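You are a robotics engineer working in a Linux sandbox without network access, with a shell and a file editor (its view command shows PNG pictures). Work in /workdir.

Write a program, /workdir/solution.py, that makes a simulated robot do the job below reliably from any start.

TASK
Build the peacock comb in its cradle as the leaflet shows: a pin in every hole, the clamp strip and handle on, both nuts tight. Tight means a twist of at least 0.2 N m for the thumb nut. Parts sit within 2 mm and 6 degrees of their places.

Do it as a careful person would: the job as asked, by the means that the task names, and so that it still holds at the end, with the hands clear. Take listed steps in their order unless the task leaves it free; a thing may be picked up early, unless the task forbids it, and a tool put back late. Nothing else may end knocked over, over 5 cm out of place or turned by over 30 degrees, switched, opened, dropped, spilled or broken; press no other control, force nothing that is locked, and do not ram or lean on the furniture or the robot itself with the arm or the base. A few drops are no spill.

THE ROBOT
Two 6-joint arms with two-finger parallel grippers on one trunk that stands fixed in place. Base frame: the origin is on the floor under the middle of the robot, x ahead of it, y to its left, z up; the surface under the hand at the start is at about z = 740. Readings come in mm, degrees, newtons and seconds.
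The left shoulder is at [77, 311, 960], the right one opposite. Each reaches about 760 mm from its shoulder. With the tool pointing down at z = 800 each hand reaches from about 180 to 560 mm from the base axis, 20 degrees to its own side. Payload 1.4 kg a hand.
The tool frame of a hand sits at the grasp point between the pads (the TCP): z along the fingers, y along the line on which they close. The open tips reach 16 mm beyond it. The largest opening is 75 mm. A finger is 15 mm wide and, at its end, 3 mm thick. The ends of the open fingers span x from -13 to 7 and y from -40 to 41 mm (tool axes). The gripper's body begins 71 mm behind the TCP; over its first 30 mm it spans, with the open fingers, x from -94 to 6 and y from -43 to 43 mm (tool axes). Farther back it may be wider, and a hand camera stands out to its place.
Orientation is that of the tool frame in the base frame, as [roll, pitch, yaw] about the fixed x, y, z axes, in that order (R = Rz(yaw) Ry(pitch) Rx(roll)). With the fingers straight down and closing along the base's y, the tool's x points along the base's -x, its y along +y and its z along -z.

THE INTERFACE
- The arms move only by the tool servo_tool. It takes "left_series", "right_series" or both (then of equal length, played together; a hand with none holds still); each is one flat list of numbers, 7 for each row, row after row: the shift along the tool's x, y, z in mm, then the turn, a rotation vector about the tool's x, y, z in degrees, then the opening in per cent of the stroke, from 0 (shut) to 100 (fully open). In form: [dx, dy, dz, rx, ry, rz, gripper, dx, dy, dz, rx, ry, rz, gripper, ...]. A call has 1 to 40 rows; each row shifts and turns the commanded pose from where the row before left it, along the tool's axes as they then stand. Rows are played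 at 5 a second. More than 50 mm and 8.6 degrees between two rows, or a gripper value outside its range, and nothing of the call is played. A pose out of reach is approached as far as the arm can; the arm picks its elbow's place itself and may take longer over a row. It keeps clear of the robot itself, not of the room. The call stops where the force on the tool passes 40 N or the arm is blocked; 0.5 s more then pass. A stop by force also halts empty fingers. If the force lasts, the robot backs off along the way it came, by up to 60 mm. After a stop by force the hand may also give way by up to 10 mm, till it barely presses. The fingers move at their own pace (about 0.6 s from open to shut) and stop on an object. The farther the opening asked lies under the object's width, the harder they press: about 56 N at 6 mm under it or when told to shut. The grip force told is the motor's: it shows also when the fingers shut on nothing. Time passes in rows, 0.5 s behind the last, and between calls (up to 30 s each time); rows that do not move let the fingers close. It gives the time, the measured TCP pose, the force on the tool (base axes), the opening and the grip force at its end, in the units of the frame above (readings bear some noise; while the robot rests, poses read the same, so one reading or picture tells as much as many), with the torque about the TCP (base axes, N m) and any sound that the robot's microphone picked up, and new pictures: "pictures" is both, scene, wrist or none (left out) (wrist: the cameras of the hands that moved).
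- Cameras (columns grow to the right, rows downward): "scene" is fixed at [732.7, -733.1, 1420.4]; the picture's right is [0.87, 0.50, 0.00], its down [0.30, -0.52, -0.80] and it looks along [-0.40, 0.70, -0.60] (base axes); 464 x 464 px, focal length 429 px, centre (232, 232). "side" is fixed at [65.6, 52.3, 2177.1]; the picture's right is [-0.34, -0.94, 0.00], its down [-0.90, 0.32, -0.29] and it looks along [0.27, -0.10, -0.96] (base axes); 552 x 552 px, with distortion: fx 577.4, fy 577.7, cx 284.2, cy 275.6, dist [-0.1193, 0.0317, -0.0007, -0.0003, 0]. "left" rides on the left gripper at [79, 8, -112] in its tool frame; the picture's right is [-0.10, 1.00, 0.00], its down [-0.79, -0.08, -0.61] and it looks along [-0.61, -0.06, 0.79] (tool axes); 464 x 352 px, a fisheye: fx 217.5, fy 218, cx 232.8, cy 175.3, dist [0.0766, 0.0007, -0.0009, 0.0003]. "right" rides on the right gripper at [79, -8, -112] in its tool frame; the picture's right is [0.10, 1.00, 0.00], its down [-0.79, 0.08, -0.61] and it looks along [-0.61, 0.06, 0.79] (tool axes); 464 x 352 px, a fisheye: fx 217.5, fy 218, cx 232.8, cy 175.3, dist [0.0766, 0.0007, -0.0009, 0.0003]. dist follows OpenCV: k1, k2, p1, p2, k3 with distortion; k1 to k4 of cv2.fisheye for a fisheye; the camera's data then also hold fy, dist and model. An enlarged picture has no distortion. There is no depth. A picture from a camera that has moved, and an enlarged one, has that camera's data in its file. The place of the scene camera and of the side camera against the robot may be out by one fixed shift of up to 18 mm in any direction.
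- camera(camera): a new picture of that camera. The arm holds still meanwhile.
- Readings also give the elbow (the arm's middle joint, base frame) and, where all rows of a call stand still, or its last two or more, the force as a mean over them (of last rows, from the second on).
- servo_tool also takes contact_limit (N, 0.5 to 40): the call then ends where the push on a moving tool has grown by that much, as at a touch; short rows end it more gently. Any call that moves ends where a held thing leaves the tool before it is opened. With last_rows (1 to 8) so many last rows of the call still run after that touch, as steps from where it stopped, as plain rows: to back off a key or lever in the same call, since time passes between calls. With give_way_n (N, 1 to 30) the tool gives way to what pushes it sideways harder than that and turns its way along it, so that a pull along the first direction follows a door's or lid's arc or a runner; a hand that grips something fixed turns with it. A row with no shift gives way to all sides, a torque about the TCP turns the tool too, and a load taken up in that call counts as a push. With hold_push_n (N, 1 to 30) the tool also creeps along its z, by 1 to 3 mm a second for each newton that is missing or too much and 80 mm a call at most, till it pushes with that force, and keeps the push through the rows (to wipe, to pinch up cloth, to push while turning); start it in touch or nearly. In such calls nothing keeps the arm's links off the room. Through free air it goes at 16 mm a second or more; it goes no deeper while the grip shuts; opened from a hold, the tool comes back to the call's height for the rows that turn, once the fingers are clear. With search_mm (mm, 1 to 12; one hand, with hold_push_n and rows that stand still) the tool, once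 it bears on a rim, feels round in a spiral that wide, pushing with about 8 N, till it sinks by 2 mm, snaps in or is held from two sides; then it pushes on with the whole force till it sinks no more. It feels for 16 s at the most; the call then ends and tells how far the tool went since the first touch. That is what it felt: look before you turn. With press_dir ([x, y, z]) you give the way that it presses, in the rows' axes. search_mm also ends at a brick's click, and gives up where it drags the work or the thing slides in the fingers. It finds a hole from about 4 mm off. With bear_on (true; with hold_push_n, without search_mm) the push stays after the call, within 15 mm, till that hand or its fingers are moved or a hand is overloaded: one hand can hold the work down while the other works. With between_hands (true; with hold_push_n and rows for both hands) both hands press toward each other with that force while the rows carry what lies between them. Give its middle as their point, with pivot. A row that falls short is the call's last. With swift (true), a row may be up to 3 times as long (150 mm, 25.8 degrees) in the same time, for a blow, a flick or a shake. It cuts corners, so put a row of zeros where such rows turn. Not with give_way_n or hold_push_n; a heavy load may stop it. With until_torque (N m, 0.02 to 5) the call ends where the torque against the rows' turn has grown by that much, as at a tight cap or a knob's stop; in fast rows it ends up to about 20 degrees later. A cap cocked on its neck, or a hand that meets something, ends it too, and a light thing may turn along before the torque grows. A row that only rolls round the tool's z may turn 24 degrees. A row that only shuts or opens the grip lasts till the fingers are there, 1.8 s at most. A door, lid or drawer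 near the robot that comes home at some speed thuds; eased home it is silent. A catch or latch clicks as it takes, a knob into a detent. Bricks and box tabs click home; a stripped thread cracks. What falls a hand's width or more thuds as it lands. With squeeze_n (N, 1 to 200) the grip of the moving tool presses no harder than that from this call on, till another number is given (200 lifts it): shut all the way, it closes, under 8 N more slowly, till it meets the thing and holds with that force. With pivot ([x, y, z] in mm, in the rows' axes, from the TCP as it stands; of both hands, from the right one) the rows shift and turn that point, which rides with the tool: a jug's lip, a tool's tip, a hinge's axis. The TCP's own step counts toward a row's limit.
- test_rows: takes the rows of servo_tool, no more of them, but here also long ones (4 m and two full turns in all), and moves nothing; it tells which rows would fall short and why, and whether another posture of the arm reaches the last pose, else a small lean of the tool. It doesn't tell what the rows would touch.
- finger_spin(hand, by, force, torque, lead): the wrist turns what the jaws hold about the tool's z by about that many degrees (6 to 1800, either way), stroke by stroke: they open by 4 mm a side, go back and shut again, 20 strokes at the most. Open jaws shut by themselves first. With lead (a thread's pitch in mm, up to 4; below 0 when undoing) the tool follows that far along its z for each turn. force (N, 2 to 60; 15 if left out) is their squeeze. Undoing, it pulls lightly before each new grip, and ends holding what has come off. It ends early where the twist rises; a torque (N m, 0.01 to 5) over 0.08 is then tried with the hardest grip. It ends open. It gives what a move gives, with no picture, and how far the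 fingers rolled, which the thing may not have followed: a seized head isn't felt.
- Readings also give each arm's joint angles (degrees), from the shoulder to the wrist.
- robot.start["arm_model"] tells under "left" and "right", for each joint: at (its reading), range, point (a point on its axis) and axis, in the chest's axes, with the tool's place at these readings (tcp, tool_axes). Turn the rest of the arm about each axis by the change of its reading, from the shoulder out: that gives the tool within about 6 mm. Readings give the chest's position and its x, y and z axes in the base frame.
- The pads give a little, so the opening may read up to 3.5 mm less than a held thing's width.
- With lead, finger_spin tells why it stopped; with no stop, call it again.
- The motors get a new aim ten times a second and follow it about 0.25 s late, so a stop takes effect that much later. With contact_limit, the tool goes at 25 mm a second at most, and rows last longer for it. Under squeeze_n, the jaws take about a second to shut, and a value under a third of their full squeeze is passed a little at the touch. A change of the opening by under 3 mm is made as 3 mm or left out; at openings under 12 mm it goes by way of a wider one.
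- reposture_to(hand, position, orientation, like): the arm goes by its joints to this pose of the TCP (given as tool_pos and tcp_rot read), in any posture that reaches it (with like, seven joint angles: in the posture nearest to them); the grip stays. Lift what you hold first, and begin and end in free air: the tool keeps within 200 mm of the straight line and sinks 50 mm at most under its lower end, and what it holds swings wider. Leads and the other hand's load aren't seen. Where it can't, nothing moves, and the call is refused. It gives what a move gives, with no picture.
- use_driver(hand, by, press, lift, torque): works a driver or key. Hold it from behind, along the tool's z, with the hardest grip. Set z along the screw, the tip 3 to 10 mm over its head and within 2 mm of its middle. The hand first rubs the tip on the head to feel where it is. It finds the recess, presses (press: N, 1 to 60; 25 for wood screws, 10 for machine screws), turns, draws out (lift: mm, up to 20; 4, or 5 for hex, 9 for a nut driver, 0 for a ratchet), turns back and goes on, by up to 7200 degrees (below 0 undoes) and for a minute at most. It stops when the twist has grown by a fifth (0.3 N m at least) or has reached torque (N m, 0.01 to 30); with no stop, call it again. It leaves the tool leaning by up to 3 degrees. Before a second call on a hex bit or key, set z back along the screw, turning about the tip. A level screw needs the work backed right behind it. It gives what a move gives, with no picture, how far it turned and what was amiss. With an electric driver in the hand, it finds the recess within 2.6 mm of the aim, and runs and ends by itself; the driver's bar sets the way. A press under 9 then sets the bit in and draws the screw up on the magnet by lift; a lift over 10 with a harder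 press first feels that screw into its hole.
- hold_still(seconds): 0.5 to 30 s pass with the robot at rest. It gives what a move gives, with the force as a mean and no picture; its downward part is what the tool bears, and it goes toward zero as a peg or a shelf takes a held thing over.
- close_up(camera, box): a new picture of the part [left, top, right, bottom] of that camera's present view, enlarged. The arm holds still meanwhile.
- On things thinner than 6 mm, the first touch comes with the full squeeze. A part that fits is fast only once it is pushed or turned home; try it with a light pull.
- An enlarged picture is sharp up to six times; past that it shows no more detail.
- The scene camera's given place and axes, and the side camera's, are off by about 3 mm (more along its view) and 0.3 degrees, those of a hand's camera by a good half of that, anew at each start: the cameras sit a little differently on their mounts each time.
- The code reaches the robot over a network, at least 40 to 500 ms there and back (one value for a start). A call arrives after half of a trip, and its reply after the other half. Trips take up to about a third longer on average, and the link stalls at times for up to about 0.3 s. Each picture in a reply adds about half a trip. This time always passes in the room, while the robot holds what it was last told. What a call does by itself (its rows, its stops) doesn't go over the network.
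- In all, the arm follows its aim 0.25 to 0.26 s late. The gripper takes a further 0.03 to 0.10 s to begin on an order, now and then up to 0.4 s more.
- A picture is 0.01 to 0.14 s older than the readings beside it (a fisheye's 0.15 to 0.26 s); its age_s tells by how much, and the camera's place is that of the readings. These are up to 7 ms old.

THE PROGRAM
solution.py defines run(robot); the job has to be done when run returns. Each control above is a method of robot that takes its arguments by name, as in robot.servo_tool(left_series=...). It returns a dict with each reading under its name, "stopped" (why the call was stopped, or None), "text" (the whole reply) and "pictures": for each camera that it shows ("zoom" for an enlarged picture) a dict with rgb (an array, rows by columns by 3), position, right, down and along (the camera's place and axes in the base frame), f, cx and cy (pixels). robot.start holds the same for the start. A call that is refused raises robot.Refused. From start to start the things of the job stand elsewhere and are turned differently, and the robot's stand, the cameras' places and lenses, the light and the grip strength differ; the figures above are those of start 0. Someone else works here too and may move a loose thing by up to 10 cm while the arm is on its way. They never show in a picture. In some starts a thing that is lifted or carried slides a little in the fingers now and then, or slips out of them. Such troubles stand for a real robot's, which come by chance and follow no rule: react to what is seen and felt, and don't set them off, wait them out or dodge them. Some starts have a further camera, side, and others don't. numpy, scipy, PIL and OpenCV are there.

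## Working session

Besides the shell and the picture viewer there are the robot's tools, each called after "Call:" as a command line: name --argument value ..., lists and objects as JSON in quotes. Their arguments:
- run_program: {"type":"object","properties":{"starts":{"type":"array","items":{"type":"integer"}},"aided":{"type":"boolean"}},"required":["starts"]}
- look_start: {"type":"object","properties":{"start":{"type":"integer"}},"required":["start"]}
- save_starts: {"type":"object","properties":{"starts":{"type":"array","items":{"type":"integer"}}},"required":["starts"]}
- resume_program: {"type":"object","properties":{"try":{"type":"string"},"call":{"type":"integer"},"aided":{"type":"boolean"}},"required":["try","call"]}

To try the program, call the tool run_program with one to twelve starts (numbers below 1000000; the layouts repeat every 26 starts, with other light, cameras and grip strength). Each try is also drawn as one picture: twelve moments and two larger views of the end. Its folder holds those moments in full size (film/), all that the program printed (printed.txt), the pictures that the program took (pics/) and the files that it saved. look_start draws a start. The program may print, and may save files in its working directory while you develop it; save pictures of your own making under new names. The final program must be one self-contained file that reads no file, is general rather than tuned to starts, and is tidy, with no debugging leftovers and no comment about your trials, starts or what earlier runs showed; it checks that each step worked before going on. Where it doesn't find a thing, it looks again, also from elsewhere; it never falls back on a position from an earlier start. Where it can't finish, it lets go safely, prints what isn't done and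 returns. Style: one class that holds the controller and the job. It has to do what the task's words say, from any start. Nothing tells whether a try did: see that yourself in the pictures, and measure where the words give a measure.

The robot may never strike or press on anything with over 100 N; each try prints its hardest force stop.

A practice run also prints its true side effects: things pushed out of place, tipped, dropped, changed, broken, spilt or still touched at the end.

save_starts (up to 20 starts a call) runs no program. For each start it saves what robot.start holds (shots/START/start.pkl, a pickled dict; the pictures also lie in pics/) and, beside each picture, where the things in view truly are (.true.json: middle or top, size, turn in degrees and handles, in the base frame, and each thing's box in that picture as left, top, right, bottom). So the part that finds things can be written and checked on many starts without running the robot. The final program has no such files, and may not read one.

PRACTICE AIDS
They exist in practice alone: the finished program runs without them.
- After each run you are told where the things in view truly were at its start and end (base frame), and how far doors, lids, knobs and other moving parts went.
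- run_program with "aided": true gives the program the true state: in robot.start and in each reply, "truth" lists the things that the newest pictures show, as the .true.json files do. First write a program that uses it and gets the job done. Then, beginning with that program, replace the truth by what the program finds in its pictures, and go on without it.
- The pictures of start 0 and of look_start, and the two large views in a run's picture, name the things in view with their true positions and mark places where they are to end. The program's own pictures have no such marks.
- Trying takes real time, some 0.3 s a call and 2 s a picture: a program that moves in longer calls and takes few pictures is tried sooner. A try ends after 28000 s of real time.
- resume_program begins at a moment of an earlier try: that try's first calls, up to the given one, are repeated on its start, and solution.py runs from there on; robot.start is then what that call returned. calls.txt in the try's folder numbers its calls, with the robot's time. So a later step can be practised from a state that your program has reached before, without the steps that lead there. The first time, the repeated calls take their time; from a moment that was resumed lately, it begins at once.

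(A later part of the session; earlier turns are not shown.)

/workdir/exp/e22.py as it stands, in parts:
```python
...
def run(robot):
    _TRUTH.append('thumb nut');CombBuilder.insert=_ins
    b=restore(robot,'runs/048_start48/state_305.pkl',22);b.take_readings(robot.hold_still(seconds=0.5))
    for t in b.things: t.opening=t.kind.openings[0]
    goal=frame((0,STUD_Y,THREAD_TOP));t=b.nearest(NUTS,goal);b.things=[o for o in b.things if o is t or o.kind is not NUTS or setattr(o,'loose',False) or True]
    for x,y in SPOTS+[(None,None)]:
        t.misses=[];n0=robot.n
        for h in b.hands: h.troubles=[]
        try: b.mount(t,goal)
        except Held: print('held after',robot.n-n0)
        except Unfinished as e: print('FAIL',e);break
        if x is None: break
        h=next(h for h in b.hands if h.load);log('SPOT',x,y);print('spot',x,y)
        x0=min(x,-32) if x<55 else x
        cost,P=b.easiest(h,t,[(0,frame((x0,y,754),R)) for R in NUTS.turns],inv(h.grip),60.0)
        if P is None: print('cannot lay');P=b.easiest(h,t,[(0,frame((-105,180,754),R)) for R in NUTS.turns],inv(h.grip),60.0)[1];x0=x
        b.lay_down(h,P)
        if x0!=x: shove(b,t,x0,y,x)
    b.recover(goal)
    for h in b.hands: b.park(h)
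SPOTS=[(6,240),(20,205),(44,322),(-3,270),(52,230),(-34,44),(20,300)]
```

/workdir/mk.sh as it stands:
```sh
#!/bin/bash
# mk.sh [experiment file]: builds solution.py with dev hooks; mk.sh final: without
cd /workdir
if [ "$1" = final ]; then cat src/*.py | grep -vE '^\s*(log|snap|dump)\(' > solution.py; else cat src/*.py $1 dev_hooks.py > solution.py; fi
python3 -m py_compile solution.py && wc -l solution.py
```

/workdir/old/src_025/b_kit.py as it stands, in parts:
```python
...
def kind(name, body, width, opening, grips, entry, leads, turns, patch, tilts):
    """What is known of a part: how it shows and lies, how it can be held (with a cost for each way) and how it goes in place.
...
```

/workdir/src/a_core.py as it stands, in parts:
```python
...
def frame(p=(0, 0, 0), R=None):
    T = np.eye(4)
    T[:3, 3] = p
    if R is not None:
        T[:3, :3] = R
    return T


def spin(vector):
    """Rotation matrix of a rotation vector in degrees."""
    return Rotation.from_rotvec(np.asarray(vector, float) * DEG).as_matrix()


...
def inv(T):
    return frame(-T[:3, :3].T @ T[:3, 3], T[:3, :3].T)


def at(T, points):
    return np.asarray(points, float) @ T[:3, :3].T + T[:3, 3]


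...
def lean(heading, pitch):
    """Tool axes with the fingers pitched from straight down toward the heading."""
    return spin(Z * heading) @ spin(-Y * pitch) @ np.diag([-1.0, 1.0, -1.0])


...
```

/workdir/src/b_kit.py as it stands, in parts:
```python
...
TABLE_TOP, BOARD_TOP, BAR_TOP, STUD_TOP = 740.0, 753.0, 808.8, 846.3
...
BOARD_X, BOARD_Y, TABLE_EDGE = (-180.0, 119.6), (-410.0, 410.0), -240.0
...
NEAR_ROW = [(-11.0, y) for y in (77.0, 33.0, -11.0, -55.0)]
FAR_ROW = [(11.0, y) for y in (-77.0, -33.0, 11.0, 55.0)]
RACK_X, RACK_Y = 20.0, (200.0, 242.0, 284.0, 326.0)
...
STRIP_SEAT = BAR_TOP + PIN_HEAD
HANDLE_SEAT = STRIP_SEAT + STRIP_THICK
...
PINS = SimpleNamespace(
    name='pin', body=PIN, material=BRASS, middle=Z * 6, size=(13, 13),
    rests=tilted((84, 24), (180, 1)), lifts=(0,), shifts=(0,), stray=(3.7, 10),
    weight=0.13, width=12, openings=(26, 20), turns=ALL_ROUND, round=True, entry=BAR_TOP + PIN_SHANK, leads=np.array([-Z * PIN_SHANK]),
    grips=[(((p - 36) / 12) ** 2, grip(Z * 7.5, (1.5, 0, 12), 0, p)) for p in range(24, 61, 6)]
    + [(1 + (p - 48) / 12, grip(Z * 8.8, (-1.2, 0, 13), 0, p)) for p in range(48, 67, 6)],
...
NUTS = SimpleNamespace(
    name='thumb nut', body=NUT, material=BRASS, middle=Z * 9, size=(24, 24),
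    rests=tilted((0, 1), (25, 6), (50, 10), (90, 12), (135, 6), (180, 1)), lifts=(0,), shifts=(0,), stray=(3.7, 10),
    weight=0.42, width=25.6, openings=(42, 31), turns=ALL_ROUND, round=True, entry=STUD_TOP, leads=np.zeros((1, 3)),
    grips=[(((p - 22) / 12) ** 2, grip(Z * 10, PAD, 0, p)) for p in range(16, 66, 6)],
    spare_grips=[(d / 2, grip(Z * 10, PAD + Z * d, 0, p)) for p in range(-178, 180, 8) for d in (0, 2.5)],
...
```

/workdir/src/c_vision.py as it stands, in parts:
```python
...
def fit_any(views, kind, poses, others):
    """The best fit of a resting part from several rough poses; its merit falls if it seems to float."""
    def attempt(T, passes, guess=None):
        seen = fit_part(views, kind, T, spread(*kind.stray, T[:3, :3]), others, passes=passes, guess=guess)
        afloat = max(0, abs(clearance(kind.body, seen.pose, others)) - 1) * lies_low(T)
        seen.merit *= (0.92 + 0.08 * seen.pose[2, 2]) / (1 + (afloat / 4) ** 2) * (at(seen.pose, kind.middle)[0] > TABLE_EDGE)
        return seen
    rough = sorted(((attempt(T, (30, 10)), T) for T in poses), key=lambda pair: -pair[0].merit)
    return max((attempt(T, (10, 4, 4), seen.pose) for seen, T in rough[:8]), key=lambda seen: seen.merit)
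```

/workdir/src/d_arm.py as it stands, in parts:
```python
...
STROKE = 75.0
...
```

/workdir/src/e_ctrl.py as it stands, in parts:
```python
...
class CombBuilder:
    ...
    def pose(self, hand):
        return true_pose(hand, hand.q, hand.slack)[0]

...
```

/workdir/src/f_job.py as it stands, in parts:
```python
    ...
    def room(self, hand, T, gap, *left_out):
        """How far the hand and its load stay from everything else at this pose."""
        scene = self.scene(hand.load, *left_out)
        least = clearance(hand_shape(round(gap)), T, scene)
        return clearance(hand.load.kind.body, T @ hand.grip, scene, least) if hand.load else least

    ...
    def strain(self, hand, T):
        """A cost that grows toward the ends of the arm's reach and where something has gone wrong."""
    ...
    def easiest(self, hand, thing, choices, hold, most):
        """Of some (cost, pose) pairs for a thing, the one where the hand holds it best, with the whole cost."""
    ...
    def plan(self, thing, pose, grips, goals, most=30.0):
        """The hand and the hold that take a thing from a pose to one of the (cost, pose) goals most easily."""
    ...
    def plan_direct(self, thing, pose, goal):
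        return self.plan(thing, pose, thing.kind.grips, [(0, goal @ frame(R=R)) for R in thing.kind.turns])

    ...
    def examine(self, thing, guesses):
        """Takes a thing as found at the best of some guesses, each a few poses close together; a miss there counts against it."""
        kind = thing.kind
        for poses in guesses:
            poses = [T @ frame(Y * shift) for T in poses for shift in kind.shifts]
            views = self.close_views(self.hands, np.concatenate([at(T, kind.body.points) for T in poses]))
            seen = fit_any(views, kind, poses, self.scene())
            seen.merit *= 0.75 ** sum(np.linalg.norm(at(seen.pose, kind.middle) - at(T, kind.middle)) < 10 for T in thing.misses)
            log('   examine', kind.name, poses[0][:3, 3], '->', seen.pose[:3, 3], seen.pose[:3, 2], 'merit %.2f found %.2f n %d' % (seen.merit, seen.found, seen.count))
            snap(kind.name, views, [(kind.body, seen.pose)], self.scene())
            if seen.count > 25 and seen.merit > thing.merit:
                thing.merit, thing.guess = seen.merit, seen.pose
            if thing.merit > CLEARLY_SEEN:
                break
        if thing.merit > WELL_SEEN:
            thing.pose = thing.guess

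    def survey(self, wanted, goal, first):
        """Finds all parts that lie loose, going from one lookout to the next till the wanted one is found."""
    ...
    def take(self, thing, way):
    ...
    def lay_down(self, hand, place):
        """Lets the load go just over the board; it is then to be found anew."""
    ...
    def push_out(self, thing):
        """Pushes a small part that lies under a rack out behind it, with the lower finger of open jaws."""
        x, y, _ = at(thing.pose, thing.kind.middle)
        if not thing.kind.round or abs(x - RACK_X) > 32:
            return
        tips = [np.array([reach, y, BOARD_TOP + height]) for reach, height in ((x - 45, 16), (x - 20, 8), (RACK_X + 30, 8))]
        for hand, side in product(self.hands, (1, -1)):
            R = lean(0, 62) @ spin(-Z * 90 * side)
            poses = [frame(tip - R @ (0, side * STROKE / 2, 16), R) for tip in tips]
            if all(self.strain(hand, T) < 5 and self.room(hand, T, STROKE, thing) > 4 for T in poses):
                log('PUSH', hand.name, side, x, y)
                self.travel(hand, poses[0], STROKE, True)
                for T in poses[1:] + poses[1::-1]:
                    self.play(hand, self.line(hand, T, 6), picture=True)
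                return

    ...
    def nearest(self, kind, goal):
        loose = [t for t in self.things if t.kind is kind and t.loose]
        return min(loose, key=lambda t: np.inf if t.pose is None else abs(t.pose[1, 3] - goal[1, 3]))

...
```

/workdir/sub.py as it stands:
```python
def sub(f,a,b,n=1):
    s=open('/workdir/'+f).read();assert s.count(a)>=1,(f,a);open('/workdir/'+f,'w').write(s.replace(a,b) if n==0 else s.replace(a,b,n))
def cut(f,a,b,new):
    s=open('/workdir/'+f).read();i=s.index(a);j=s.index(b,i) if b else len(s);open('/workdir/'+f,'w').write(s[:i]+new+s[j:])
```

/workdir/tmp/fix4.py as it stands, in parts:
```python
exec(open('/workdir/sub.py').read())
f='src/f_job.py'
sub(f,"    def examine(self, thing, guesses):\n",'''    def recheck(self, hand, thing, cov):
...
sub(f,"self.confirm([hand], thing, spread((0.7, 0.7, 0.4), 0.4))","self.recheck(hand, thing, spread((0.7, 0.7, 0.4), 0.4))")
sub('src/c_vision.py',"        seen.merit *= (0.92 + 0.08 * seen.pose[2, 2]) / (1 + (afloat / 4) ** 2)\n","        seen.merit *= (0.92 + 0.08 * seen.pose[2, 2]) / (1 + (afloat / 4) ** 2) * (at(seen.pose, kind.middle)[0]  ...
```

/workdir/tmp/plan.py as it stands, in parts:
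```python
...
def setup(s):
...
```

```bash
cd /workdir; grep -E "PLAN|MISHAP|PUSH|!!|TRUE|SPOT" runs/052_start48/dev.txt | awk '/TRUE/{ if ($0==last || $0 ~ /480.0, -213/ || $0 !~ /760.0\]/) next; last=$0} {print}' | cut -c1-150; python3 - <<'E'
import re,numpy as np
for l in open('/workdir/runs/052_start48/dev.txt'):
    m=re.match(r'#(\d+) (\w) t\d+ rows (\d+) at \[(.*?)\] err \[(.*?)\].* F \[(.*?)\]',l)
    if m and (np.linalg.norm(np.array(m[6].split(','),float))>8 or np.linalg.norm(np.array(m[5].split(),float)[:3])>6): print(l[:170].rstrip())
E
```

```text
      TRUE thumb nut [473.0, 462.0, 760.0] 35.0 0 [753.0, 768.0] {}
PLAN thumb nut direct left 0.012933156116763793 42 [ 0.27  0.17 -0.95] [ 0.37  0.   -0.93] [  0. 108. 838.]
      TRUE thumb nut [547.0, 419.0, 760.0] 34.0 0 [753.0, 768.0] {}
MISHAP the thumb nut is not where it was
PUSH left -1 35.68798759205659 288.86557817833676
      TRUE thumb nut [574.0, 418.0, 760.0] 45.0 0 [753.0, 768.0] {}
PLAN thumb nut direct left 1.2877919136241578 42 [ 0.43 -0.03 -0.9 ] [ 0.45 -0.12 -0.88] [  0. 108. 838.]
SPOT 6 240
      TRUE thumb nut [476.0, 371.0, 760.0] 45.0 0 [753.0, 768.0] {}
      TRUE thumb nut [517.0, 371.0, 760.0] 44.0 0 [753.0, 768.0] {}
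PUSH left 1 6.0355148144408775 240.5935067195437
      TRUE thumb nut [575.0, 370.0, 760.0] 45.0 0 [753.0, 768.0] {}
PLAN thumb nut DETOUR left 14.448221313598198 42 [ 0.12  0.23 -0.96] [ 0.    0.48 -0.87] [-105.     82.81  761.24]
MISHAP the thumb nut is not where it was
PLAN thumb nut DETOUR left 11.045711953455342 42 [ 0.31 -0.36 -0.88] [ 0.    0.56 -0.83] [-105.     86.34  757.06]
      TRUE thumb nut [408.0, 230.0, 760.0] -30.0 0 [753.0, 768.0] {}
PLAN thumb nut direct left 0.21535323159852304 42 [ 0.26 -0.2  -0.94] [ 0.37  0.   -0.93] [  0. 108. 838.]
SPOT 20 205
      TRUE thumb nut [477.0, 335.0, 760.0] 30.0 0 [753.0, 768.0] {}
      TRUE thumb nut [531.0, 335.0, 760.0] 14.0 0 [753.0, 768.0] {}
PUSH left 1 19.885151247980275 205.1020821182776
      TRUE thumb nut [573.0, 335.0, 760.0] 15.0 0 [753.0, 768.0] {}
      TRUE thumb nut [574.0, 335.0, 760.0] 15.0 0 [753.0, 768.0] {}
PLAN thumb nut direct left 0.6181309802938799 42 [ 0.43 -0.   -0.9 ] [ 0.47  0.   -0.88] [  0. 108. 838.]
SPOT 44 322
      TRUE thumb nut [478.0, 451.0, 760.0] 45.0 0 [753.0, 768.0] {}
      TRUE thumb nut [555.0, 451.0, 760.0] 45.0 0 [753.0, 768.0] {}
PUSH left -1 43.91934614588436 321.3344842174128
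      TRUE thumb nut [574.0, 451.0, 760.0] 45.0 0 [753.0, 768.0] {}
      TRUE thumb nut [575.0, 451.0, 760.0] 45.0 0 [753.0, 768.0] {}
PLAN thumb nut direct left 1.0363903857774286 42 [ 0.44 -0.01 -0.9 ] [ 0.47  0.   -0.88] [  0. 108. 838.]
SPOT -3 270
      TRUE thumb nut [477.0, 400.0, 760.0] 60.0 0 [753.0, 768.0] {}
      TRUE thumb nut [508.0, 399.0, 760.0] 74.0 0 [753.0, 768.0] {}
PLAN thumb nut direct left 4.124822619289807 42 [ 0.68 -0.02 -0.73] [ 0.72  0.   -0.69] [  0. 108. 838.]
SPOT 52 230
      TRUE thumb nut [477.0, 360.0, 760.0] 90.0 0 [753.0, 768.0] {}
      TRUE thumb nut [563.0, 358.0, 760.0] 105.0 0 [753.0, 768.0] {}
PLAN thumb nut direct left 3.1375206501148827 42 [ 0.25 -0.06 -0.97] [ 0.28  0.   -0.96] [  0. 108. 838.]
SPOT -34 44
      TRUE thumb nut [404.0, 310.0, 760.0] 104.0 0 [753.0, 768.0] {}
PLAN thumb nut direct left 0.012052920948156664 42 [ 0.31 -0.01 -0.95] [ 0.37  0.   -0.93] [  0. 108. 838.]
SPOT 20 300
      TRUE thumb nut [479.0, 430.0, 760.0] 119.0 0 [753.0, 768.0] {}
      TRUE thumb nut [532.0, 430.0, 760.0] 105.0 0 [753.0, 768.0] {}
PUSH left -1 20.423511277720966 300.1725016117509
      TRUE thumb nut [574.0, 430.0, 760.0] 105.0 0 [753.0, 768.0] {}
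      TRUE thumb nut [575.0, 430.0, 760.0] 105.0 0 [753.0, 768.0] {}
PLAN thumb nut direct left 1.0578266620060472 42 [ 0.45 -0.03 -0.89] [ 0.47  0.   -0.88] [  0. 108. 838.]
      TRUE thumb nut [404.0, 131.0, 760.0] 76.0 0 [753.0, 768.0] {}
```

```bash
cd /workdir; awk '/SPOT 6 240/{f=1} /SPOT 20 205/{f=0} f' runs/052_start48/dev.txt | grep -E "PLAN|MISHAP|PUSH|examine|measure|wide \[.*merit|grip|snap" | cut -c1-170 | sed -n 1,70p; awk '/SPOT 52 230/{f=1} /SPOT -34/{f=0} f' runs/052_start48/dev.txt | grep -E "PLAN|MISHAP|PUSH|examine|measure|rows" | cut -c1-150 | tail -42
```

```text
   measure thumb nut [-32.36 241.23 772.54] [-0.03 -0.02  1.  ] moved [ 1.19  0.31 -0.82  0.94 -2.6  -0.02] found 0.43 n 195 2 merit 0.43
   snap 6 thumb nut
   grip [ 3.98  0.22 20.71] [-0.43 -0.01 -0.9 ]
   examine thumb nut [  5.07 239.91 753.  ] -> [  5.49 240.49 753.28] [0.06 0.01 1.  ] merit 0.56 found 0.56 n 128
   snap 7 thumb nut
PUSH left 1 6.0355148144408775 240.5935067195437
   examine thumb nut [ 68.22 240.33 753.  ] -> [ 71.65 237.75 762.69] [-0.92  0.37  0.12] merit 0.51 found 0.62 n 29
   snap 8 thumb nut
PLAN thumb nut DETOUR left 14.448221313598198 42 [ 0.12  0.23 -0.96] [ 0.    0.48 -0.87] [-105.     82.81  761.24]
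   wide [ 73.01 237.41 762.68] merit 0.14 for 0.13
   measure thumb nut [ 72.73 236.97 762.94] [-0.93  0.36  0.12] moved [ 1.08 -0.78  0.24  0.1   0.1   0.48] found 0.13 n 155 1 merit 0.13
   snap 9 thumb nut
MISHAP the thumb nut is not where it was
   examine thumb nut [ 71.65 237.75 762.69] -> [ 71.66 237.6  762.56] [-0.92  0.37  0.13] merit 0.34 found 0.56 n 33
   snap 10 thumb nut
PLAN thumb nut DETOUR left 11.045711953455342 42 [ 0.31 -0.36 -0.88] [ 0.    0.56 -0.83] [-105.     86.34  757.06]
   measure thumb nut [ 70.49 239.56 762.16] [-0.91  0.39  0.12] moved [-1.17  1.95 -0.41 -0.19 -0.06 -1.22] found 0.40 n 44 1 merit 0.40
   snap 11 thumb nut
   grip [-5.99  0.76 20.72] [ 0.86  0.   -0.52]
   wide [-107.39   83.66  774.03] merit 0.16 for 0.14
   measure thumb nut [-106.68   82.77  774.33] [-0.01  0.41  0.91] moved [-0.25 -2.05 -0.58  0.01 -0.15  0.07] found 0.14 n 225 2 merit 0.14
   snap 12 thumb nut
   examine thumb nut [-102.22   99.79  753.  ] -> [-102.89  101.51  753.79] [ 0.01 -0.07  1.  ] merit 0.53 found 0.53 n 144
   snap 13 thumb nut
PLAN thumb nut direct left 0.21535323159852304 42 [ 0.26 -0.2  -0.94] [ 0.37  0.   -0.93] [  0. 108. 838.]
   measure thumb nut [-102.83  101.06  753.46] [ 0.02 -0.07  1.  ] moved [ 0.06 -0.45 -0.33  0.25  0.6   0.04] found 0.28 n 202 1 merit 0.28
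   snap 14 thumb nut
   measure thumb nut [-103.07  101.4   753.23] [ 0.02 -0.07  1.  ] moved [-0.24  0.34 -0.23 -0.17 -0.01  0.  ] found 0.27 n 222 1 merit 0.27
   snap 15 thumb nut
   grip [ 4.23  0.16 21.58] [-0.37 -0.   -0.93]
#218 l t1195 rows 11 at [-39.3 228.3 793.9] err [ 0.2  0.4 -0.2 -0.1  0.1 -0.4] dq [10.9 -3.7  3.5 -0.9 19.1 18.3] F [-0.4, -0.4, 0.4] [0.04, 0.01, -0
   measure thumb nut [-31.13 230.42 773.33] [-0.   -0.01  1.  ] moved [ 0.55  0.15 -0.26  0.52 -0.28  0.  ] found 0.45 n 193 2 merit 0.45
#221 l t1198 rows 4 at [-40.2 227.8 776.7] err [-0.1 -0.2 -0.7  0.1 -0.  -0. ] dq [-0.1  3.2  0.3 -3.1 -0.1  0.6] F [-0.5, -0.2, 1.4] [0.03, 0.06, -0.
#222 l t1200 rows 2 at [-42.  228.1 773.5] err [-0.3  0.5  0.   0.   0.1 -0.1] dq [0.  0.5 0.  0.  0.  0. ] F [-1.5, -0.7, 1.9] [0.01, 0.0, -0.02] gap
#223 l t1201 rows 0 at [-41.6 228.3 773.6] err [ 0.4  0.2  0.2  0.  -0.   0. ] dq  F [-1.2, -0.9, 0.9] [-0.02, 0.02, 0.0] gap 42.1 0.0
#224 l t1203 rows 3 at [-41.6 228.1 813.3] err [ 0.1 -0.4 -0.3  0.  -0.2  0.1] dq [-0.  -7.9 -1.4  9.3 -0.  -0. ] F [0.5, -0.5, -2.1] [0.02, -0.02, 0.
#225 l t1211 rows 27 at [-72.7 230.3 808.3] err [ 0.7  0.4 -1.3  0.1  0.5  0.2] dq [-17.7  13.2  22.2 -50.4 -27.1  71.3] F [-0.1, 0.3, 0.9] [0.02, 0.0
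#226 l t1213 rows 5 at [-49.1 228.1 800.9] err [-0.6 -1.9 -0.7 -0.1  0.2 -0.4] dq [ 1.8  3.6 -5.5  1.1  1.2  1.1] F [-2.1, 0.0, 2.3] [0.03, -0.08, -0.
#227 l t1218 rows 16 at [ 42.1 228.5 802.8] err [-0.4 -1.5  1.2 -0.  -0.2 -0.3] dq [  5.    6.  -21.4  14.3   4.7   2.8] F [-2.1, 0.2, 1.2] [-0.01, -0
#228 l t1224 rows 16 at [-48.7 230.4 801.5] err [-0.1  0.4 -0.1 -0.1  0.   0. ] dq [ -5.3  -5.9  21.2 -14.3  -4.3  -2.7] F [2.0, -0.4, -3.1] [-0.01, -
#229 l t1226 rows 5 at [-73.5 230.4 809.7] err [ 0.   0.4  0.  -0.1  0.   0. ] dq [-1.9 -3.5  5.8 -1.9 -1.6 -1.1] F [2.8, -0.3, -0.9] [-0.04, 0.06, 0.
#231 l t1237 rows 41 at [-190.4  189.4 1000.6] err [-0.4 -0.4  0.6 -0.  -0.1  0.2] dq [ 20.2 -40.3 -48.8 133.7  17.9 -89. ] F [-0.5, 1.0, -1.4] [0.0, 
#232 r t1238 rows 3 at [-191.  -190.4  998.5] err [-1.  -0.4 -1.5 -0.1  0.3  0. ] dq [-0.   0.5 -0.4  0.   0.1  0.2] F [-2.3, -1.5, -1.9] [0.01, 0.02,
   examine thumb nut [-210.25  265.57  740.  ] -> [-208.05  260.09  747.52] [0.11 0.73 0.67] merit 0.05 found 0.06 n 181
   examine thumb nut [125.24 395.34 740.  ] -> [116.77 394.06 731.13] [0.23 0.03 0.97] merit 0.13 found 0.91 n 5
   examine thumb nut [-213.23 -352.32  740.  ] -> [-218.56 -341.7   749.55] [ 0.25 -0.79  0.56] merit 0.05 found 0.05 n 195
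   examine thumb nut [-42.74 458.25 740.  ] -> [-51.05 447.27 743.46] [0.22 0.68 0.7 ] merit 0.10 found 0.11 n 113
   examine thumb nut [-12.87 -75.43 753.  ] -> [-16.18 -76.59 762.12] [ 0.73 -0.01  0.69] merit 0.13 found 0.17 n 110
   examine thumb nut [ 125.24 -392.23  740.  ] -> [ 114.47 -392.55  738.79] [0.44 0.09 0.9 ] merit 0.07 found 0.21 n 5
   examine thumb nut [-132.48  527.05  740.  ] -> [-131.85  528.88  751.03] [-0.79 -0.54  0.29] merit 0.13 found 0.13 n 73
#249 l t1252 rows 12 at [-71.6 299.3 999.3] err [-1.6 -0.6 -0.7  0.2  0.4 -0. ] dq [-16.3  27.8 -31.6   2.1 -10.4 -26.8] F [-2.0, -1.1, -1.1] [0.04, 0
#250 r t1256 rows 13 at [ -69.1 -299.7  999.8] err [ 0.9  0.4 -0.2 -0.1  0.1 -0.2] dq [-24.4   3.7  -3.9  -8.9  -9.3 -35.3] F [-3.2, -0.8, -2.0] [-0.0
   examine thumb nut [-12.51 -28.02 753.  ] -> [-13.81 -38.3  767.91] [ 0.59  0.81 -0.03] merit 0.06 found 0.07 n 86
   examine thumb nut [ -9.53 -43.75 753.  ] -> [ -2.15 -38.02 770.22] [-0.88  0.   -0.48] merit 0.15 found 0.17 n 107
   examine thumb nut [ -9.53   4.09 753.  ] -> [ -3.4    8.07 772.62] [-0.88  0.   -0.48] merit 0.11 found 0.13 n 96
   examine thumb nut [-12.51  16.84 753.  ] -> [-21.73  10.04 764.57] [ 0.87 -0.    0.49] merit 0.08 found 0.10 n 96
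   examine thumb nut [ -9.52  67.68 753.  ] -> [  4.65  66.53 766.8 ] [-0.87 -0.49  0.03] merit 0.15 found 0.17 n 42
   examine thumb nut [ -9.53  42.97 753.  ] -> [-14.54  45.78 767.52] [ 0.99 -0.15  0.01] merit 0.07 found 0.07 n 82
   examine thumb nut [ -9.53 -67.68 753.  ] -> [  5.98 -61.73 767.56] [-1.    0.01  0.08] merit 0.19 found 0.21 n 34
#267 l t1271 rows 21 at [-198.8   88.9  931.1] err [ 1.4 -0.9  1.2 -0.3 -0.5 -0. ] dq [ 36.2 -20.8  40.9 -11.9  17.3  63.9] F [2.1, -0.2, 0.4] [0.0, 0
#268 r t1276 rows 20 at [-200.   -90.8  930.8] err [-0.1 -0.8  0.8  0.3  0.1  0.1] dq [33.1 16.5 -9.6 10.4  8.7 62.6] F [0.4, -1.9, -0.2] [0.0, 0.03, 
   examine thumb nut [-237.21 -347.06  740.  ] -> [-244.23 -342.85  741.43] [0.59 0.34 0.73] merit 0.11 found 0.16 n 76
   examine thumb nut [ 46.7  227.43 753.  ] -> [ 51.9  227.63 753.66] [0.03 0.06 1.  ] merit 0.45 found 0.45 n 34
PLAN thumb nut direct left 3.1375206501148827 42 [ 0.25 -0.06 -0.97] [ 0.28  0.   -0.96] [  0. 108. 838.]
#274 l t1287 rows 23 at [ 51.9 231.2 817. ] err [ 1.6 -0.3  2.   0.4 -0.2  0.2] dq [-24.2  58.3 -61.9  -1.1  -9.2 -32.6] F [0.1, -0.2, 1.7] [0.03, 0.0
#275 l t1288 rows 1 at [ 51.  231.1 804.3] err [ 0.7  0.3  1.4 -0.1 -0.2  0.2] dq [-0.1  0.5  2.3 -2.5 -0.4 -0.2] F [1.4, 0.7, 1.2] [0.0, 0.05, 0.03] 
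#276 l t1290 rows 1 at [ 51.3 230.9 792. ] err [ 0.9  0.9  1.1 -0.  -0.5  0.2] dq [ 0.1  0.9  1.4 -2.1  0.1 -0.1] F [-0.2, 0.1, 1.4] [-0.01, 0.06, -0.
#277 l t1292 rows 4 at [ 50.5 227.4 777.1] err [ 0.2 -1.6  1.1 -0.1 -0.1 -0.1] dq [ 0.2  1.5  0.8 -1.8  0.1 -0. ] F [0.1, 0.8, 1.0] [-0.01, 0.03, -0.0
#278 l t1294 rows 1 at [ 50.4 228.6 776. ] err [ 0.7 -0.2  0.7 -0.1 -0.2 -0. ] dq [0.  0.2 0.  0.  0.5 0. ] F [-0.7, 0.7, 1.1] [0.0, 0.03, 0.01] gap 4
#279 l t1295 rows 0 at [ 50.3 228.5 775.4] err [-0.1 -0.  -0.6  0.  -0.   0. ] dq  F [1.3, 0.4, 0.7] [-0.01, 0.05, -0.04] gap 24.2 57.6
#281 l t1298 rows 4 at [ 50.5 228.7 800. ] err [ 0.3 -1.4 -3.2 -0.1  0.4 -0. ] dq [-0.2 -1.9 -2.8  4.7 -0.  -0.2] F [-0.6, -0.2, -2.0] [-0.03, -0.05, 
```

```bash
cd /workdir; grep -h "examine pin" runs/0[34]*/dev.txt | awk '{for(i=1;i<=NF;i++) if($i=="merit" && $(i+1)>0.22) print $(i+1), $NF}' | sort -k2,2n | tr '\n' ';' | cut -c1-900; echo; grep -h "examine thumb" runs/0[45]*/dev.txt | awk '{for(i=1;i<=NF;i++) if($i=="merit" && $(i+1)>0.22 && $NF>25 && $NF<70) print}' | cut -c1-140 | awk '{k=$0; if(c++<40) print}'
```

```text
0.37 1;0.40 2;0.35 4;0.37 19;0.57 35;0.58 38;0.53 40;0.23 41;0.28 43;0.27 46;0.25 50;0.25 51;0.26 52;0.29 53;0.23 54;0.24 55;0.26 56;0.25 58;0.28 65;0.26 67;0.28 69;0.26 70;0.27 75;0.25 79;0.24 87;0.25 88;0.31 88;0.66 88;0.23 89;0.24 89;0.24 89;0.55 91;0.58 91;0.61 91;0.26 92;0.26 92;0.28 92;0.32 92;0.53 92;0.55 92;0.26 93;0.29 93;0.31 94;0.24 95;0.26 95;0.28 95;0.54 98;0.23 99;0.58 100;0.24 102;0.29 102;0.24 105;0.25 105;0.29 105;0.24 107;0.27 107;0.29 107;0.27 108;0.38 109;0.28 110;0.48 110;0.55 111;0.25 114;0.55 114;0.50 118;0.24 123;0.48 123;0.28 130;0.26 131;0.36 133;0.26 136;0.28 140;0.28 140;0.29 140;0.51 140;0.50 141;0.51 141;0.51 141;0.52 141;0.50 142;0.51 142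;0.52 142;0.52 142;0.52 142;0.51 143;0.25 144;0.52 144;0.31 145;0.46 145;0.25 146;0.23 147;0.59 151;0.61 151;0.68 152;0.25 153;0.57 153;0.33 154;0.26 161;0.34 162;0.34 162;0.42 162;0.30 166;0.32 166;0.32 168;0.52 170;0.53 1

   examine thumb nut [  65.85 -149.77  752.65] -> [  66.34 -150.33  752.23] [0.04 0.01 1.  ] merit 0.38 found 0.51 n 68
   examine thumb nut [ 29.   287.76 753.  ] -> [ 34.87 288.71 753.44] [0.1  0.02 0.99] merit 0.52 found 0.52 n 54
   examine thumb nut [ 29.02 291.61 753.  ] -> [ 35.91 289.1  753.19] [ 0.   -0.03  1.  ] merit 0.47 found 0.47 n 55
   examine thumb nut [-237.21 -347.05  740.  ] -> [-251.73 -343.07  748.79] [0.98 0.01 0.22] merit 0.24 found 0.26 n 61
   examine thumb nut [ 34.75 283.61 753.  ] -> [ 26.93 283.1  755.73] [ 0.3  -0.02  0.95] merit 0.27 found 0.27 n 37
   examine thumb nut [ 32.01 291.61 753.  ] -> [ 35.49 289.22 752.92] [ 0.07 -0.06  1.  ] merit 0.59 found 0.59 n 47
   examine thumb nut [ 29.01 287.75 753.  ] -> [ 36.01 288.87 753.29] [0.03 0.02 1.  ] merit 0.56 found 0.56 n 53
   examine thumb nut [-237.21 -347.06  740.  ] -> [-252.09 -342.99  749.9 ] [ 0.98 -0.01  0.2 ] merit 0.27 found 0.29 n 64
   examine thumb nut [ 34.76 283.62 753.  ] -> [ 37.26 291.7  771.25] [ 0.01 -0.09 -1.  ] merit 0.27 found 0.35 n 37
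   examine thumb nut [ -9.53  67.67 753.  ] -> [  5.96  66.59 769.32] [-0.98 -0.21 -0.01] merit 0.28 found 0.30 n 35
   examine thumb nut [ 29.   287.75 753.  ] -> [ 36.76 289.73 754.92] [-0.11 -0.08  0.99] merit 0.49 found 0.49 n 59
   examine thumb nut [-237.21 -347.05  740.  ] -> [-252.03 -344.13  749.81] [ 0.98 -0.    0.22] merit 0.29 found 0.31 n 69
   examine thumb nut [ 29.   287.75 753.  ] -> [ 35.2  288.64 753.46] [0.06 0.03 1.  ] merit 0.52 found 0.52 n 53
   examine thumb nut [ 68.23 288.18 753.  ] -> [ 63.54 288.22 753.24] [0.02 0.01 1.  ] merit 0.53 found 0.53 n 59
   examine thumb nut [ 29.   287.75 753.  ] -> [ 34.9  288.55 753.45] [0.09 0.04 1.  ] merit 0.52 found 0.52 n 54
   examine thumb nut [ 68.22 288.18 753.  ] -> [ 62.23 288.09 753.69] [0.04 0.03 1.  ] merit 0.50 found 0.50 n 56
   examine thumb nut [ 68.22 240.33 753.  ] -> [ 71.65 237.75 762.69] [-0.92  0.37  0.12] merit 0.51 found 0.62 n 29
   examine thumb nut [ 71.65 237.75 762.69] -> [ 71.66 237.6  762.56] [-0.92  0.37  0.13] merit 0.34 found 0.56 n 33
   examine thumb nut [ 68.22 201.46 753.  ] -> [ 63.81 203.83 751.29] [0.05 0.   1.  ] merit 0.45 found 0.48 n 36
   examine thumb nut [ 37.98 320.66 753.  ] -> [ 44.43 321.72 753.93] [-0.06 -0.04  1.  ] merit 0.61 found 0.61 n 40
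   examine thumb nut [ 68.22 321.07 753.  ] -> [ 63.86 320.61 753.3 ] [0.03 0.01 1.  ] merit 0.59 found 0.59 n 65
   examine thumb nut [ 46.7  227.43 753.  ] -> [ 51.9  227.63 753.66] [0.03 0.06 1.  ] merit 0.45 found 0.45 n 34
   examine thumb nut [ 68.22 300.14 753.  ] -> [ 63.21 299.84 753.4 ] [0.02 0.03 1.  ] merit 0.56 found 0.56 n 56
```

```bash
cd /workdir; cat > tmp/fix5.py <<'E'
exec(open('/workdir/sub.py').read())
f='src/c_vision.py'
sub(f,'''"""The best fit of a resting part from several rough poses; its merit falls if it seems to float."""''','''"""The best fit of a resting part from several rough poses; its merit falls if it seems to float or hardly shows."""''')
sub(f,"""        seen.merit *= (0.92 + 0.08 * seen.pose[2, 2]) / (1 + (afloat / 4) ** 2) * (at(seen.pose, kind.middle)[0] > TABLE_EDGE)
""","""        seen.merit *= (0.92 + 0.08 * seen.pose[2, 2]) / (1 + (afloat / 4) ** 2)
        seen.merit *= np.clip((seen.count - 10) / 40, 0, 1) * (at(seen.pose, kind.middle)[0] > TABLE_EDGE)
""")
f='src/f_job.py'
sub(f,"if seen.count > 25 and seen.merit > thing.merit:","if seen.merit > thing.merit:")
sub(f,"(RACK_X + 30, 8)","(RACK_X + 37, 8)")
E
python3 tmp/fix5.py; cat > tmp/push2.py <<'E'
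__name__='x';exec(open('/workdir/tmp/plan.py').read())
for s in (22,2,0):
  b,y0=setup(s)
  for hole in NEAR_ROW+FAR_ROW:
    g=frame((*hole,BAR_TOP));t=b.nearest(PINS,g);t.pose=g;t.loose=False
  b.things[0].pose=frame(Z*STRIP_SEAT);b.things[1].pose=frame(Z*HANDLE_SEAT);b.things[3].pose=None
  t=b.things[2];print('y0',y0)
  for y in (-327,-260,-199,199,260,327):
    x=20;t.pose=frame((x,y,753));res=[]
    tips = [np.array([reach, y, BOARD_TOP + height]) for reach, height in ((x - 45, 16), (x - 20, 8), (RACK_X + 37, 8))]
    for hand, side in product(b.hands, (1, -1)):
        R = lean(0, 62) @ spin(-Z * 90 * side)
        poses = [frame(tip - R @ (0, side * STROKE / 2, 16), R) for tip in tips]
        st=max(b.strain(hand,T) for T in poses)
        if st<15: res.append('%s%d %.1f %.1f'%(hand.name[0],side,st,min(b.room(hand,T,STROKE,t) for T in poses)))
    goal=frame((0,np.sign(y)*108,838));w0=b.plan_direct(t,t.pose,goal);t.pose=frame((71,y,753));w=b.plan_direct(t,t.pose,goal)
    print(y,res,'under:',w0 and round(w0.cost,1),'behind:',w and round(w.cost,1))
E
python3 tmp/push2.py
```

```text
y0 130.0
-327 ['r1 0.9 4.0', 'r-1 1.2 -3.6'] under: None behind: 2.1
-260 ['r1 1.0 4.0', 'r-1 1.6 4.0'] under: None behind: 2.1
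-199 ['l-1 2.1 4.0', 'r1 1.1 -19.8', 'r-1 2.6 4.0'] under: None behind: 2.5
199 ['l1 0.9 4.0', 'l-1 1.0 -19.8'] under: None behind: 0.2
260 ['l1 0.9 4.0', 'l-1 1.1 4.0'] under: None behind: 0.3
327 ['l1 1.0 -3.6', 'l-1 1.5 4.0'] under: None behind: 0.5
y0 30.0
-327 ['r1 0.9 4.0', 'r-1 0.9 -3.6'] under: None behind: 0.3
-260 ['r1 0.9 4.0', 'r-1 1.1 4.0'] under: None behind: 0.3
-199 ['r1 1.0 -19.8', 'r-1 1.3 4.0'] under: None behind: 0.3
199 ['l1 1.1 4.0', 'l-1 0.9 -19.8'] under: None behind: 0.3
260 ['l1 1.0 4.0', 'l-1 0.9 4.0'] under: None behind: 0.2
327 ['l1 0.9 -3.6', 'l-1 1.0 4.0'] under: None behind: 0.3
y0 -20.0
-327 ['r1 1.0 4.0', 'r-1 0.9 -3.6'] under: None behind: 0.3
-260 ['r1 0.9 4.0', 'r-1 1.0 4.0'] under: None behind: 0.2
-199 ['r1 0.9 -19.8', 'r-1 1.1 4.0'] under: None behind: 0.3
199 ['l1 1.2 4.0', 'l-1 1.0 -19.8'] under: None behind: 0.3
260 ['l1 1.0 4.0', 'l-1 0.9 4.0'] under: None behind: 0.3
327 ['l1 0.9 -3.6', 'l-1 1.0 4.0'] under: None behind: 0.3
```

```bash
cd /workdir; python3 - <<'E'
exec(open('/workdir/sub.py').read())
sub('src/f_job.py',"(RACK_X + 37, 8)","(RACK_X + 35, 8)")
sub('src/f_job.py',"self.room(hand, T, STROKE, thing) > 4 for T in poses","self.room(hand, T, STROKE, thing) > 3 for T in poses")
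sub('exp/e22.py',"SPOTS=[(6,240),(20,205),(44,322),(-3,270),(52,230),(-34,44),(20,300)]","SPOTS=[(6,240),(20,202),(40,-260),(10,-322),(54,-205),(-45,44),(-40,-20),(30,-225)]")
sub('exp/e22.py',"for R in NUTS.turns],inv(h.grip),60.0)\n","for R in NUTS.turns],inv(h.grip),60.0)\n        if P is None and y<0:\n            b.lay_down(h,b.easiest(h,t,[(0,frame((-105,-130,754),R)) for R in NUTS.turns],inv(h.grip),60.0)[1]);b.survey(t,goal,0);hs=b.hands\n            w=b.plan(t,t.pose,NUTS.grips,[(0,frame((x0,y,754),R)) for R in NUTS.turns]);b.take(t,w);h,P=w.hand,w.goal\n")
E
./mk.sh exp/e22.py
```

```text
1732 solution.py
```

Call:
resume_program --try "048_start48" --call 305 --aided true

```text
start 48: the program ran to its end; ended at 1815 s after 469 calls; force stops 0; side effects: none; picture: runs/053_start48/film.png
truly, at the start (base frame, mm): comb pin middle [531.0, 330.0, 788.0], turned -90.0 degrees; comb pin middle [531.0, 372.0, 788.0], turned -90.0 degrees; comb pin middle [531.0, 414.0, 788.0], turned -90.0 degrees; comb pin middle [531.0, 456.0, 788.0], turned -90.0 degrees; comb pin middle [531.0, -70.0, 788.0], turned -90.0 degrees; comb pin middle [531.0, -112.0, 788.0], turned -90.0 degrees; comb pin middle [531.0, -154.0, 788.0], turned -90.0 degrees; comb pin middle [531.0, -196.0, 788.0], turned -90.0 degrees; clamp strip middle [406.0, 330.0, 765.0], turned -90.0 degrees; comb handle middle [402.0, -204.0, 775.0], turned 108.0 degrees; thumb nut middle [473.0, 462.0, 760.0], turned 35.0 degrees; thumb nut middle [480.0, -213.0, 760.0], turned -125.0 degrees
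truly, at the end (base frame, mm): comb pin middle [499.0, 206.0, 790.0], turned -106.0 degrees; comb pin middle [499.0, 162.0, 790.0], turned -120.0 degrees; comb pin middle [522.0, 185.0, 790.0], turned -120.0 degrees; comb pin middle [499.0, 118.0, 790.0], turned -75.0 degrees; comb pin middle [500.0, 75.0, 790.0], turned -75.0 degrees; comb pin middle [521.0, 52.0, 790.0], turned -45.0 degrees; comb pin middle [522.0, 97.0, 790.0], turned -60.0 degrees; clamp strip middle [511.0, 129.0, 825.0], turned 90.0 degrees; comb handle middle [511.0, 129.0, 851.0], turned 90.0 degrees; thumb nut middle [557.0, -70.0, 760.0], turned 15.0 degrees; thumb nut middle [403.0, 131.0, 760.0], turned -90.0 degrees; comb bar middle [510.0, 129.0, 821.0], turned -90.0 degrees; kit board middle [481.0, 130.0, 773.0], turned -90.0 degrees
held after 33
spot 6 240
held after 28
spot 20 202
held after 28
spot 40 -260
held after 47
spot 10 -322
no shove
held after 39
spot 54 -205
held after 42
spot -45 44
cannot lay
held after 16
spot -40 -20
held after 15
spot 30 -225
held after 55
```

```bash
cd /workdir; grep -E "PLAN|MISHAP|PUSH|!!|TRUE|SPOT" runs/053_start48/dev.txt | awk '/TRUE/{ if ($0==last || $0 ~ /480.0, -213/ || $0 !~ /760.0\]/) next; last=$0} {print}' | cut -c1-130 | sed -n '18,90p'; python3 - <<'E'
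import re,numpy as np
for l in open('/workdir/runs/053_start48/dev.txt'):
    m=re.match(r'#(\d+) (\w) t\d+ rows (\d+) at \[(.*?)\] err \[(.*?)\].* F \[(.*?)\]',l)
    if m and (np.linalg.norm(np.array(m[6].split(','),float))>8 or np.linalg.norm(np.array(m[5].split(),float)[:3])>6): print(l[:170].rstrip())
E
```

```text
      TRUE thumb nut [530.0, 331.0, 760.0] 44.0 0 [753.0, 768.0] {}
PUSH left 1 19.19967953188659 201.38591874600144
      TRUE thumb nut [578.0, 331.0, 760.0] 45.0 0 [753.0, 768.0] {}
      TRUE thumb nut [579.0, 331.0, 760.0] 45.0 0 [753.0, 768.0] {}
PLAN thumb nut direct left 0.4464233370677267 42 [ 0.47 -0.01 -0.88] [ 0.47  0.   -0.88] [  0. 108. 838.]
SPOT 40 -260
      TRUE thumb nut [406.0, 0.0, 760.0] 15.0 0 [753.0, 768.0] {}
      TRUE thumb nut [479.0, -131.0, 760.0] -15.0 0 [753.0, 768.0] {}
      TRUE thumb nut [551.0, -131.0, 760.0] -15.0 0 [753.0, 768.0] {}
      TRUE thumb nut [552.0, -131.0, 760.0] -15.0 0 [753.0, 768.0] {}
PUSH right 1 40.621336990382346 -260.9954636110909
      TRUE thumb nut [578.0, -131.0, 760.0] -15.0 0 [753.0, 768.0] {}
PLAN thumb nut DETOUR right 0.46678802189662383 42 [ 0.5  -0.   -0.86] [ 0.43  0.25 -0.87] [-105. -180.  754.]
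      TRUE thumb nut [405.0, -50.0, 760.0] 15.0 0 [753.0, 768.0] {}
PLAN thumb nut direct left 0.009319063875049384 42 [ 0.24 -0.25 -0.94] [ 0.37  0.   -0.93] [  0. 108. 838.]
SPOT 10 -322
      TRUE thumb nut [405.0, 2.0, 760.0] 30.0 0 [753.0, 768.0] {}
      TRUE thumb nut [476.0, -221.0, 760.0] -137.0 0 [753.0, 768.0] {}
      TRUE thumb nut [475.0, -187.0, 760.0] 76.0 0 [753.0, 768.0] {}
      TRUE thumb nut [476.0, -221.0, 760.0] -137.0 0 [753.0, 768.0] {}
      TRUE thumb nut [475.0, -187.0, 760.0] 76.0 0 [753.0, 768.0] {}
      TRUE thumb nut [476.0, -221.0, 760.0] -137.0 0 [753.0, 768.0] {}
      TRUE thumb nut [475.0, -187.0, 760.0] 76.0 0 [753.0, 768.0] {}
      TRUE thumb nut [476.0, -221.0, 760.0] -137.0 0 [753.0, 768.0] {}
      TRUE thumb nut [475.0, -187.0, 760.0] 76.0 0 [753.0, 768.0] {}
      TRUE thumb nut [476.0, -221.0, 760.0] -137.0 0 [753.0, 768.0] {}
      TRUE thumb nut [475.0, -187.0, 760.0] 76.0 0 [753.0, 768.0] {}
      TRUE thumb nut [476.0, -221.0, 760.0] -137.0 0 [753.0, 768.0] {}
      TRUE thumb nut [475.0, -187.0, 760.0] 76.0 0 [753.0, 768.0] {}
      TRUE thumb nut [476.0, -221.0, 760.0] -137.0 0 [753.0, 768.0] {}
PLAN thumb nut DETOUR right 0.5089252562067699 42 [ 0.02  0.25 -0.97] [ 0.21  0.12 -0.97] [-105. -180.  754.]
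      TRUE thumb nut [475.0, -187.0, 760.0] 76.0 0 [753.0, 768.0] {}
      TRUE thumb nut [476.0, -221.0, 760.0] -137.0 0 [753.0, 768.0] {}
      TRUE thumb nut [475.0, -187.0, 760.0] 76.0 0 [753.0, 768.0] {}
      TRUE thumb nut [476.0, -221.0, 760.0] -137.0 0 [753.0, 768.0] {}
      TRUE thumb nut [475.0, -187.0, 760.0] 76.0 0 [753.0, 768.0] {}
      TRUE thumb nut [476.0, -221.0, 760.0] -137.0 0 [753.0, 768.0] {}
      TRUE thumb nut [475.0, -187.0, 760.0] 76.0 0 [753.0, 768.0] {}
      TRUE thumb nut [476.0, -221.0, 760.0] -137.0 0 [753.0, 768.0] {}
      TRUE thumb nut [405.0, -51.0, 760.0] 31.0 0 [753.0, 768.0] {}
      TRUE thumb nut [476.0, -221.0, 760.0] -137.0 0 [753.0, 768.0] {}
      TRUE thumb nut [405.0, -51.0, 760.0] 31.0 0 [753.0, 768.0] {}
      TRUE thumb nut [476.0, -221.0, 760.0] -137.0 0 [753.0, 768.0] {}
      TRUE thumb nut [405.0, -51.0, 760.0] 31.0 0 [753.0, 768.0] {}
      TRUE thumb nut [476.0, -221.0, 760.0] -137.0 0 [753.0, 768.0] {}
      TRUE thumb nut [405.0, -51.0, 760.0] 31.0 0 [753.0, 768.0] {}
      TRUE thumb nut [476.0, -221.0, 760.0] -137.0 0 [753.0, 768.0] {}
      TRUE thumb nut [405.0, -51.0, 760.0] 31.0 0 [753.0, 768.0] {}
      TRUE thumb nut [476.0, -221.0, 760.0] -137.0 0 [753.0, 768.0] {}
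      TRUE thumb nut [405.0, -51.0, 760.0] 31.0 0 [753.0, 768.0] {}
      TRUE thumb nut [476.0, -221.0, 760.0] -137.0 0 [753.0, 768.0] {}
PLAN thumb nut direct left 0.03556534104221952 42 [ 0.23 -0.23 -0.94] [ 0.37  0.   -0.93] [  0. 108. 838.]
      TRUE thumb nut [405.0, -51.0, 760.0] 31.0 0 [753.0, 768.0] {}
      TRUE thumb nut [476.0, -221.0, 760.0] -137.0 0 [753.0, 768.0] {}
      TRUE thumb nut [405.0, -51.0, 760.0] 31.0 0 [753.0, 768.0] {}
      TRUE thumb nut [476.0, -221.0, 760.0] -137.0 0 [753.0, 768.0] {}
      TRUE thumb nut [405.0, -51.0, 760.0] 31.0 0 [753.0, 768.0] {}
      TRUE thumb nut [476.0, -221.0, 760.0] -137.0 0 [753.0, 768.0] {}
      TRUE thumb nut [405.0, -51.0, 760.0] 31.0 0 [753.0, 768.0] {}
      TRUE thumb nut [476.0, -221.0, 760.0] -137.0 0 [753.0, 768.0] {}
      TRUE thumb nut [405.0, -51.0, 760.0] 31.0 0 [753.0, 768.0] {}
      TRUE thumb nut [476.0, -221.0, 760.0] -137.0 0 [753.0, 768.0] {}
      TRUE thumb nut [405.0, -51.0, 760.0] 31.0 0 [753.0, 768.0] {}
      TRUE thumb nut [476.0, -221.0, 760.0] -137.0 0 [753.0, 768.0] {}
      TRUE thumb nut [405.0, -51.0, 760.0] 31.0 0 [753.0, 768.0] {}
      TRUE thumb nut [476.0, -221.0, 760.0] -137.0 0 [753.0, 768.0] {}
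      TRUE thumb nut [405.0, -51.0, 760.0] 31.0 0 [753.0, 768.0] {}
      TRUE thumb nut [476.0, -221.0, 760.0] -137.0 0 [753.0, 768.0] {}
SPOT 54 -205
      TRUE thumb nut [480.0, -74.0, 760.0] 30.0 0 [753.0, 768.0] {}
      TRUE thumb nut [476.0, -221.0, 760.0] -137.0 0 [753.0, 768.0] {}
      TRUE thumb nut [480.0, -74.0, 760.0] 30.0 0 [753.0, 768.0] {}
      TRUE thumb nut [476.0, -221.0, 760.0] -137.0 0 [753.0, 768.0] {}
#222 r t1190 rows 4 at [ -32.6 -323.4  784.6] err [ 0.5  2.2  5.8  0.6 -0.4  0.2] dq [ 0.5  2.8 -0.4 -1.9  1.1  0. ] F [-3.7, 0.0, 2.4] [-0.06, 0.09, -0.02] gap 24.7 57.3
#272 l t1302 rows 3 at [ -36.4 -198.7  806.1] err [-2.1  3.1 -9.9  0.8  0.9  0.1] dq [-0.1 -0.8 -7.6  8.4 -0.  -0.1] F [3.1, -3.4, -0.6] [0.05, 0.03, 0.06] gap 42.1 0.0
```

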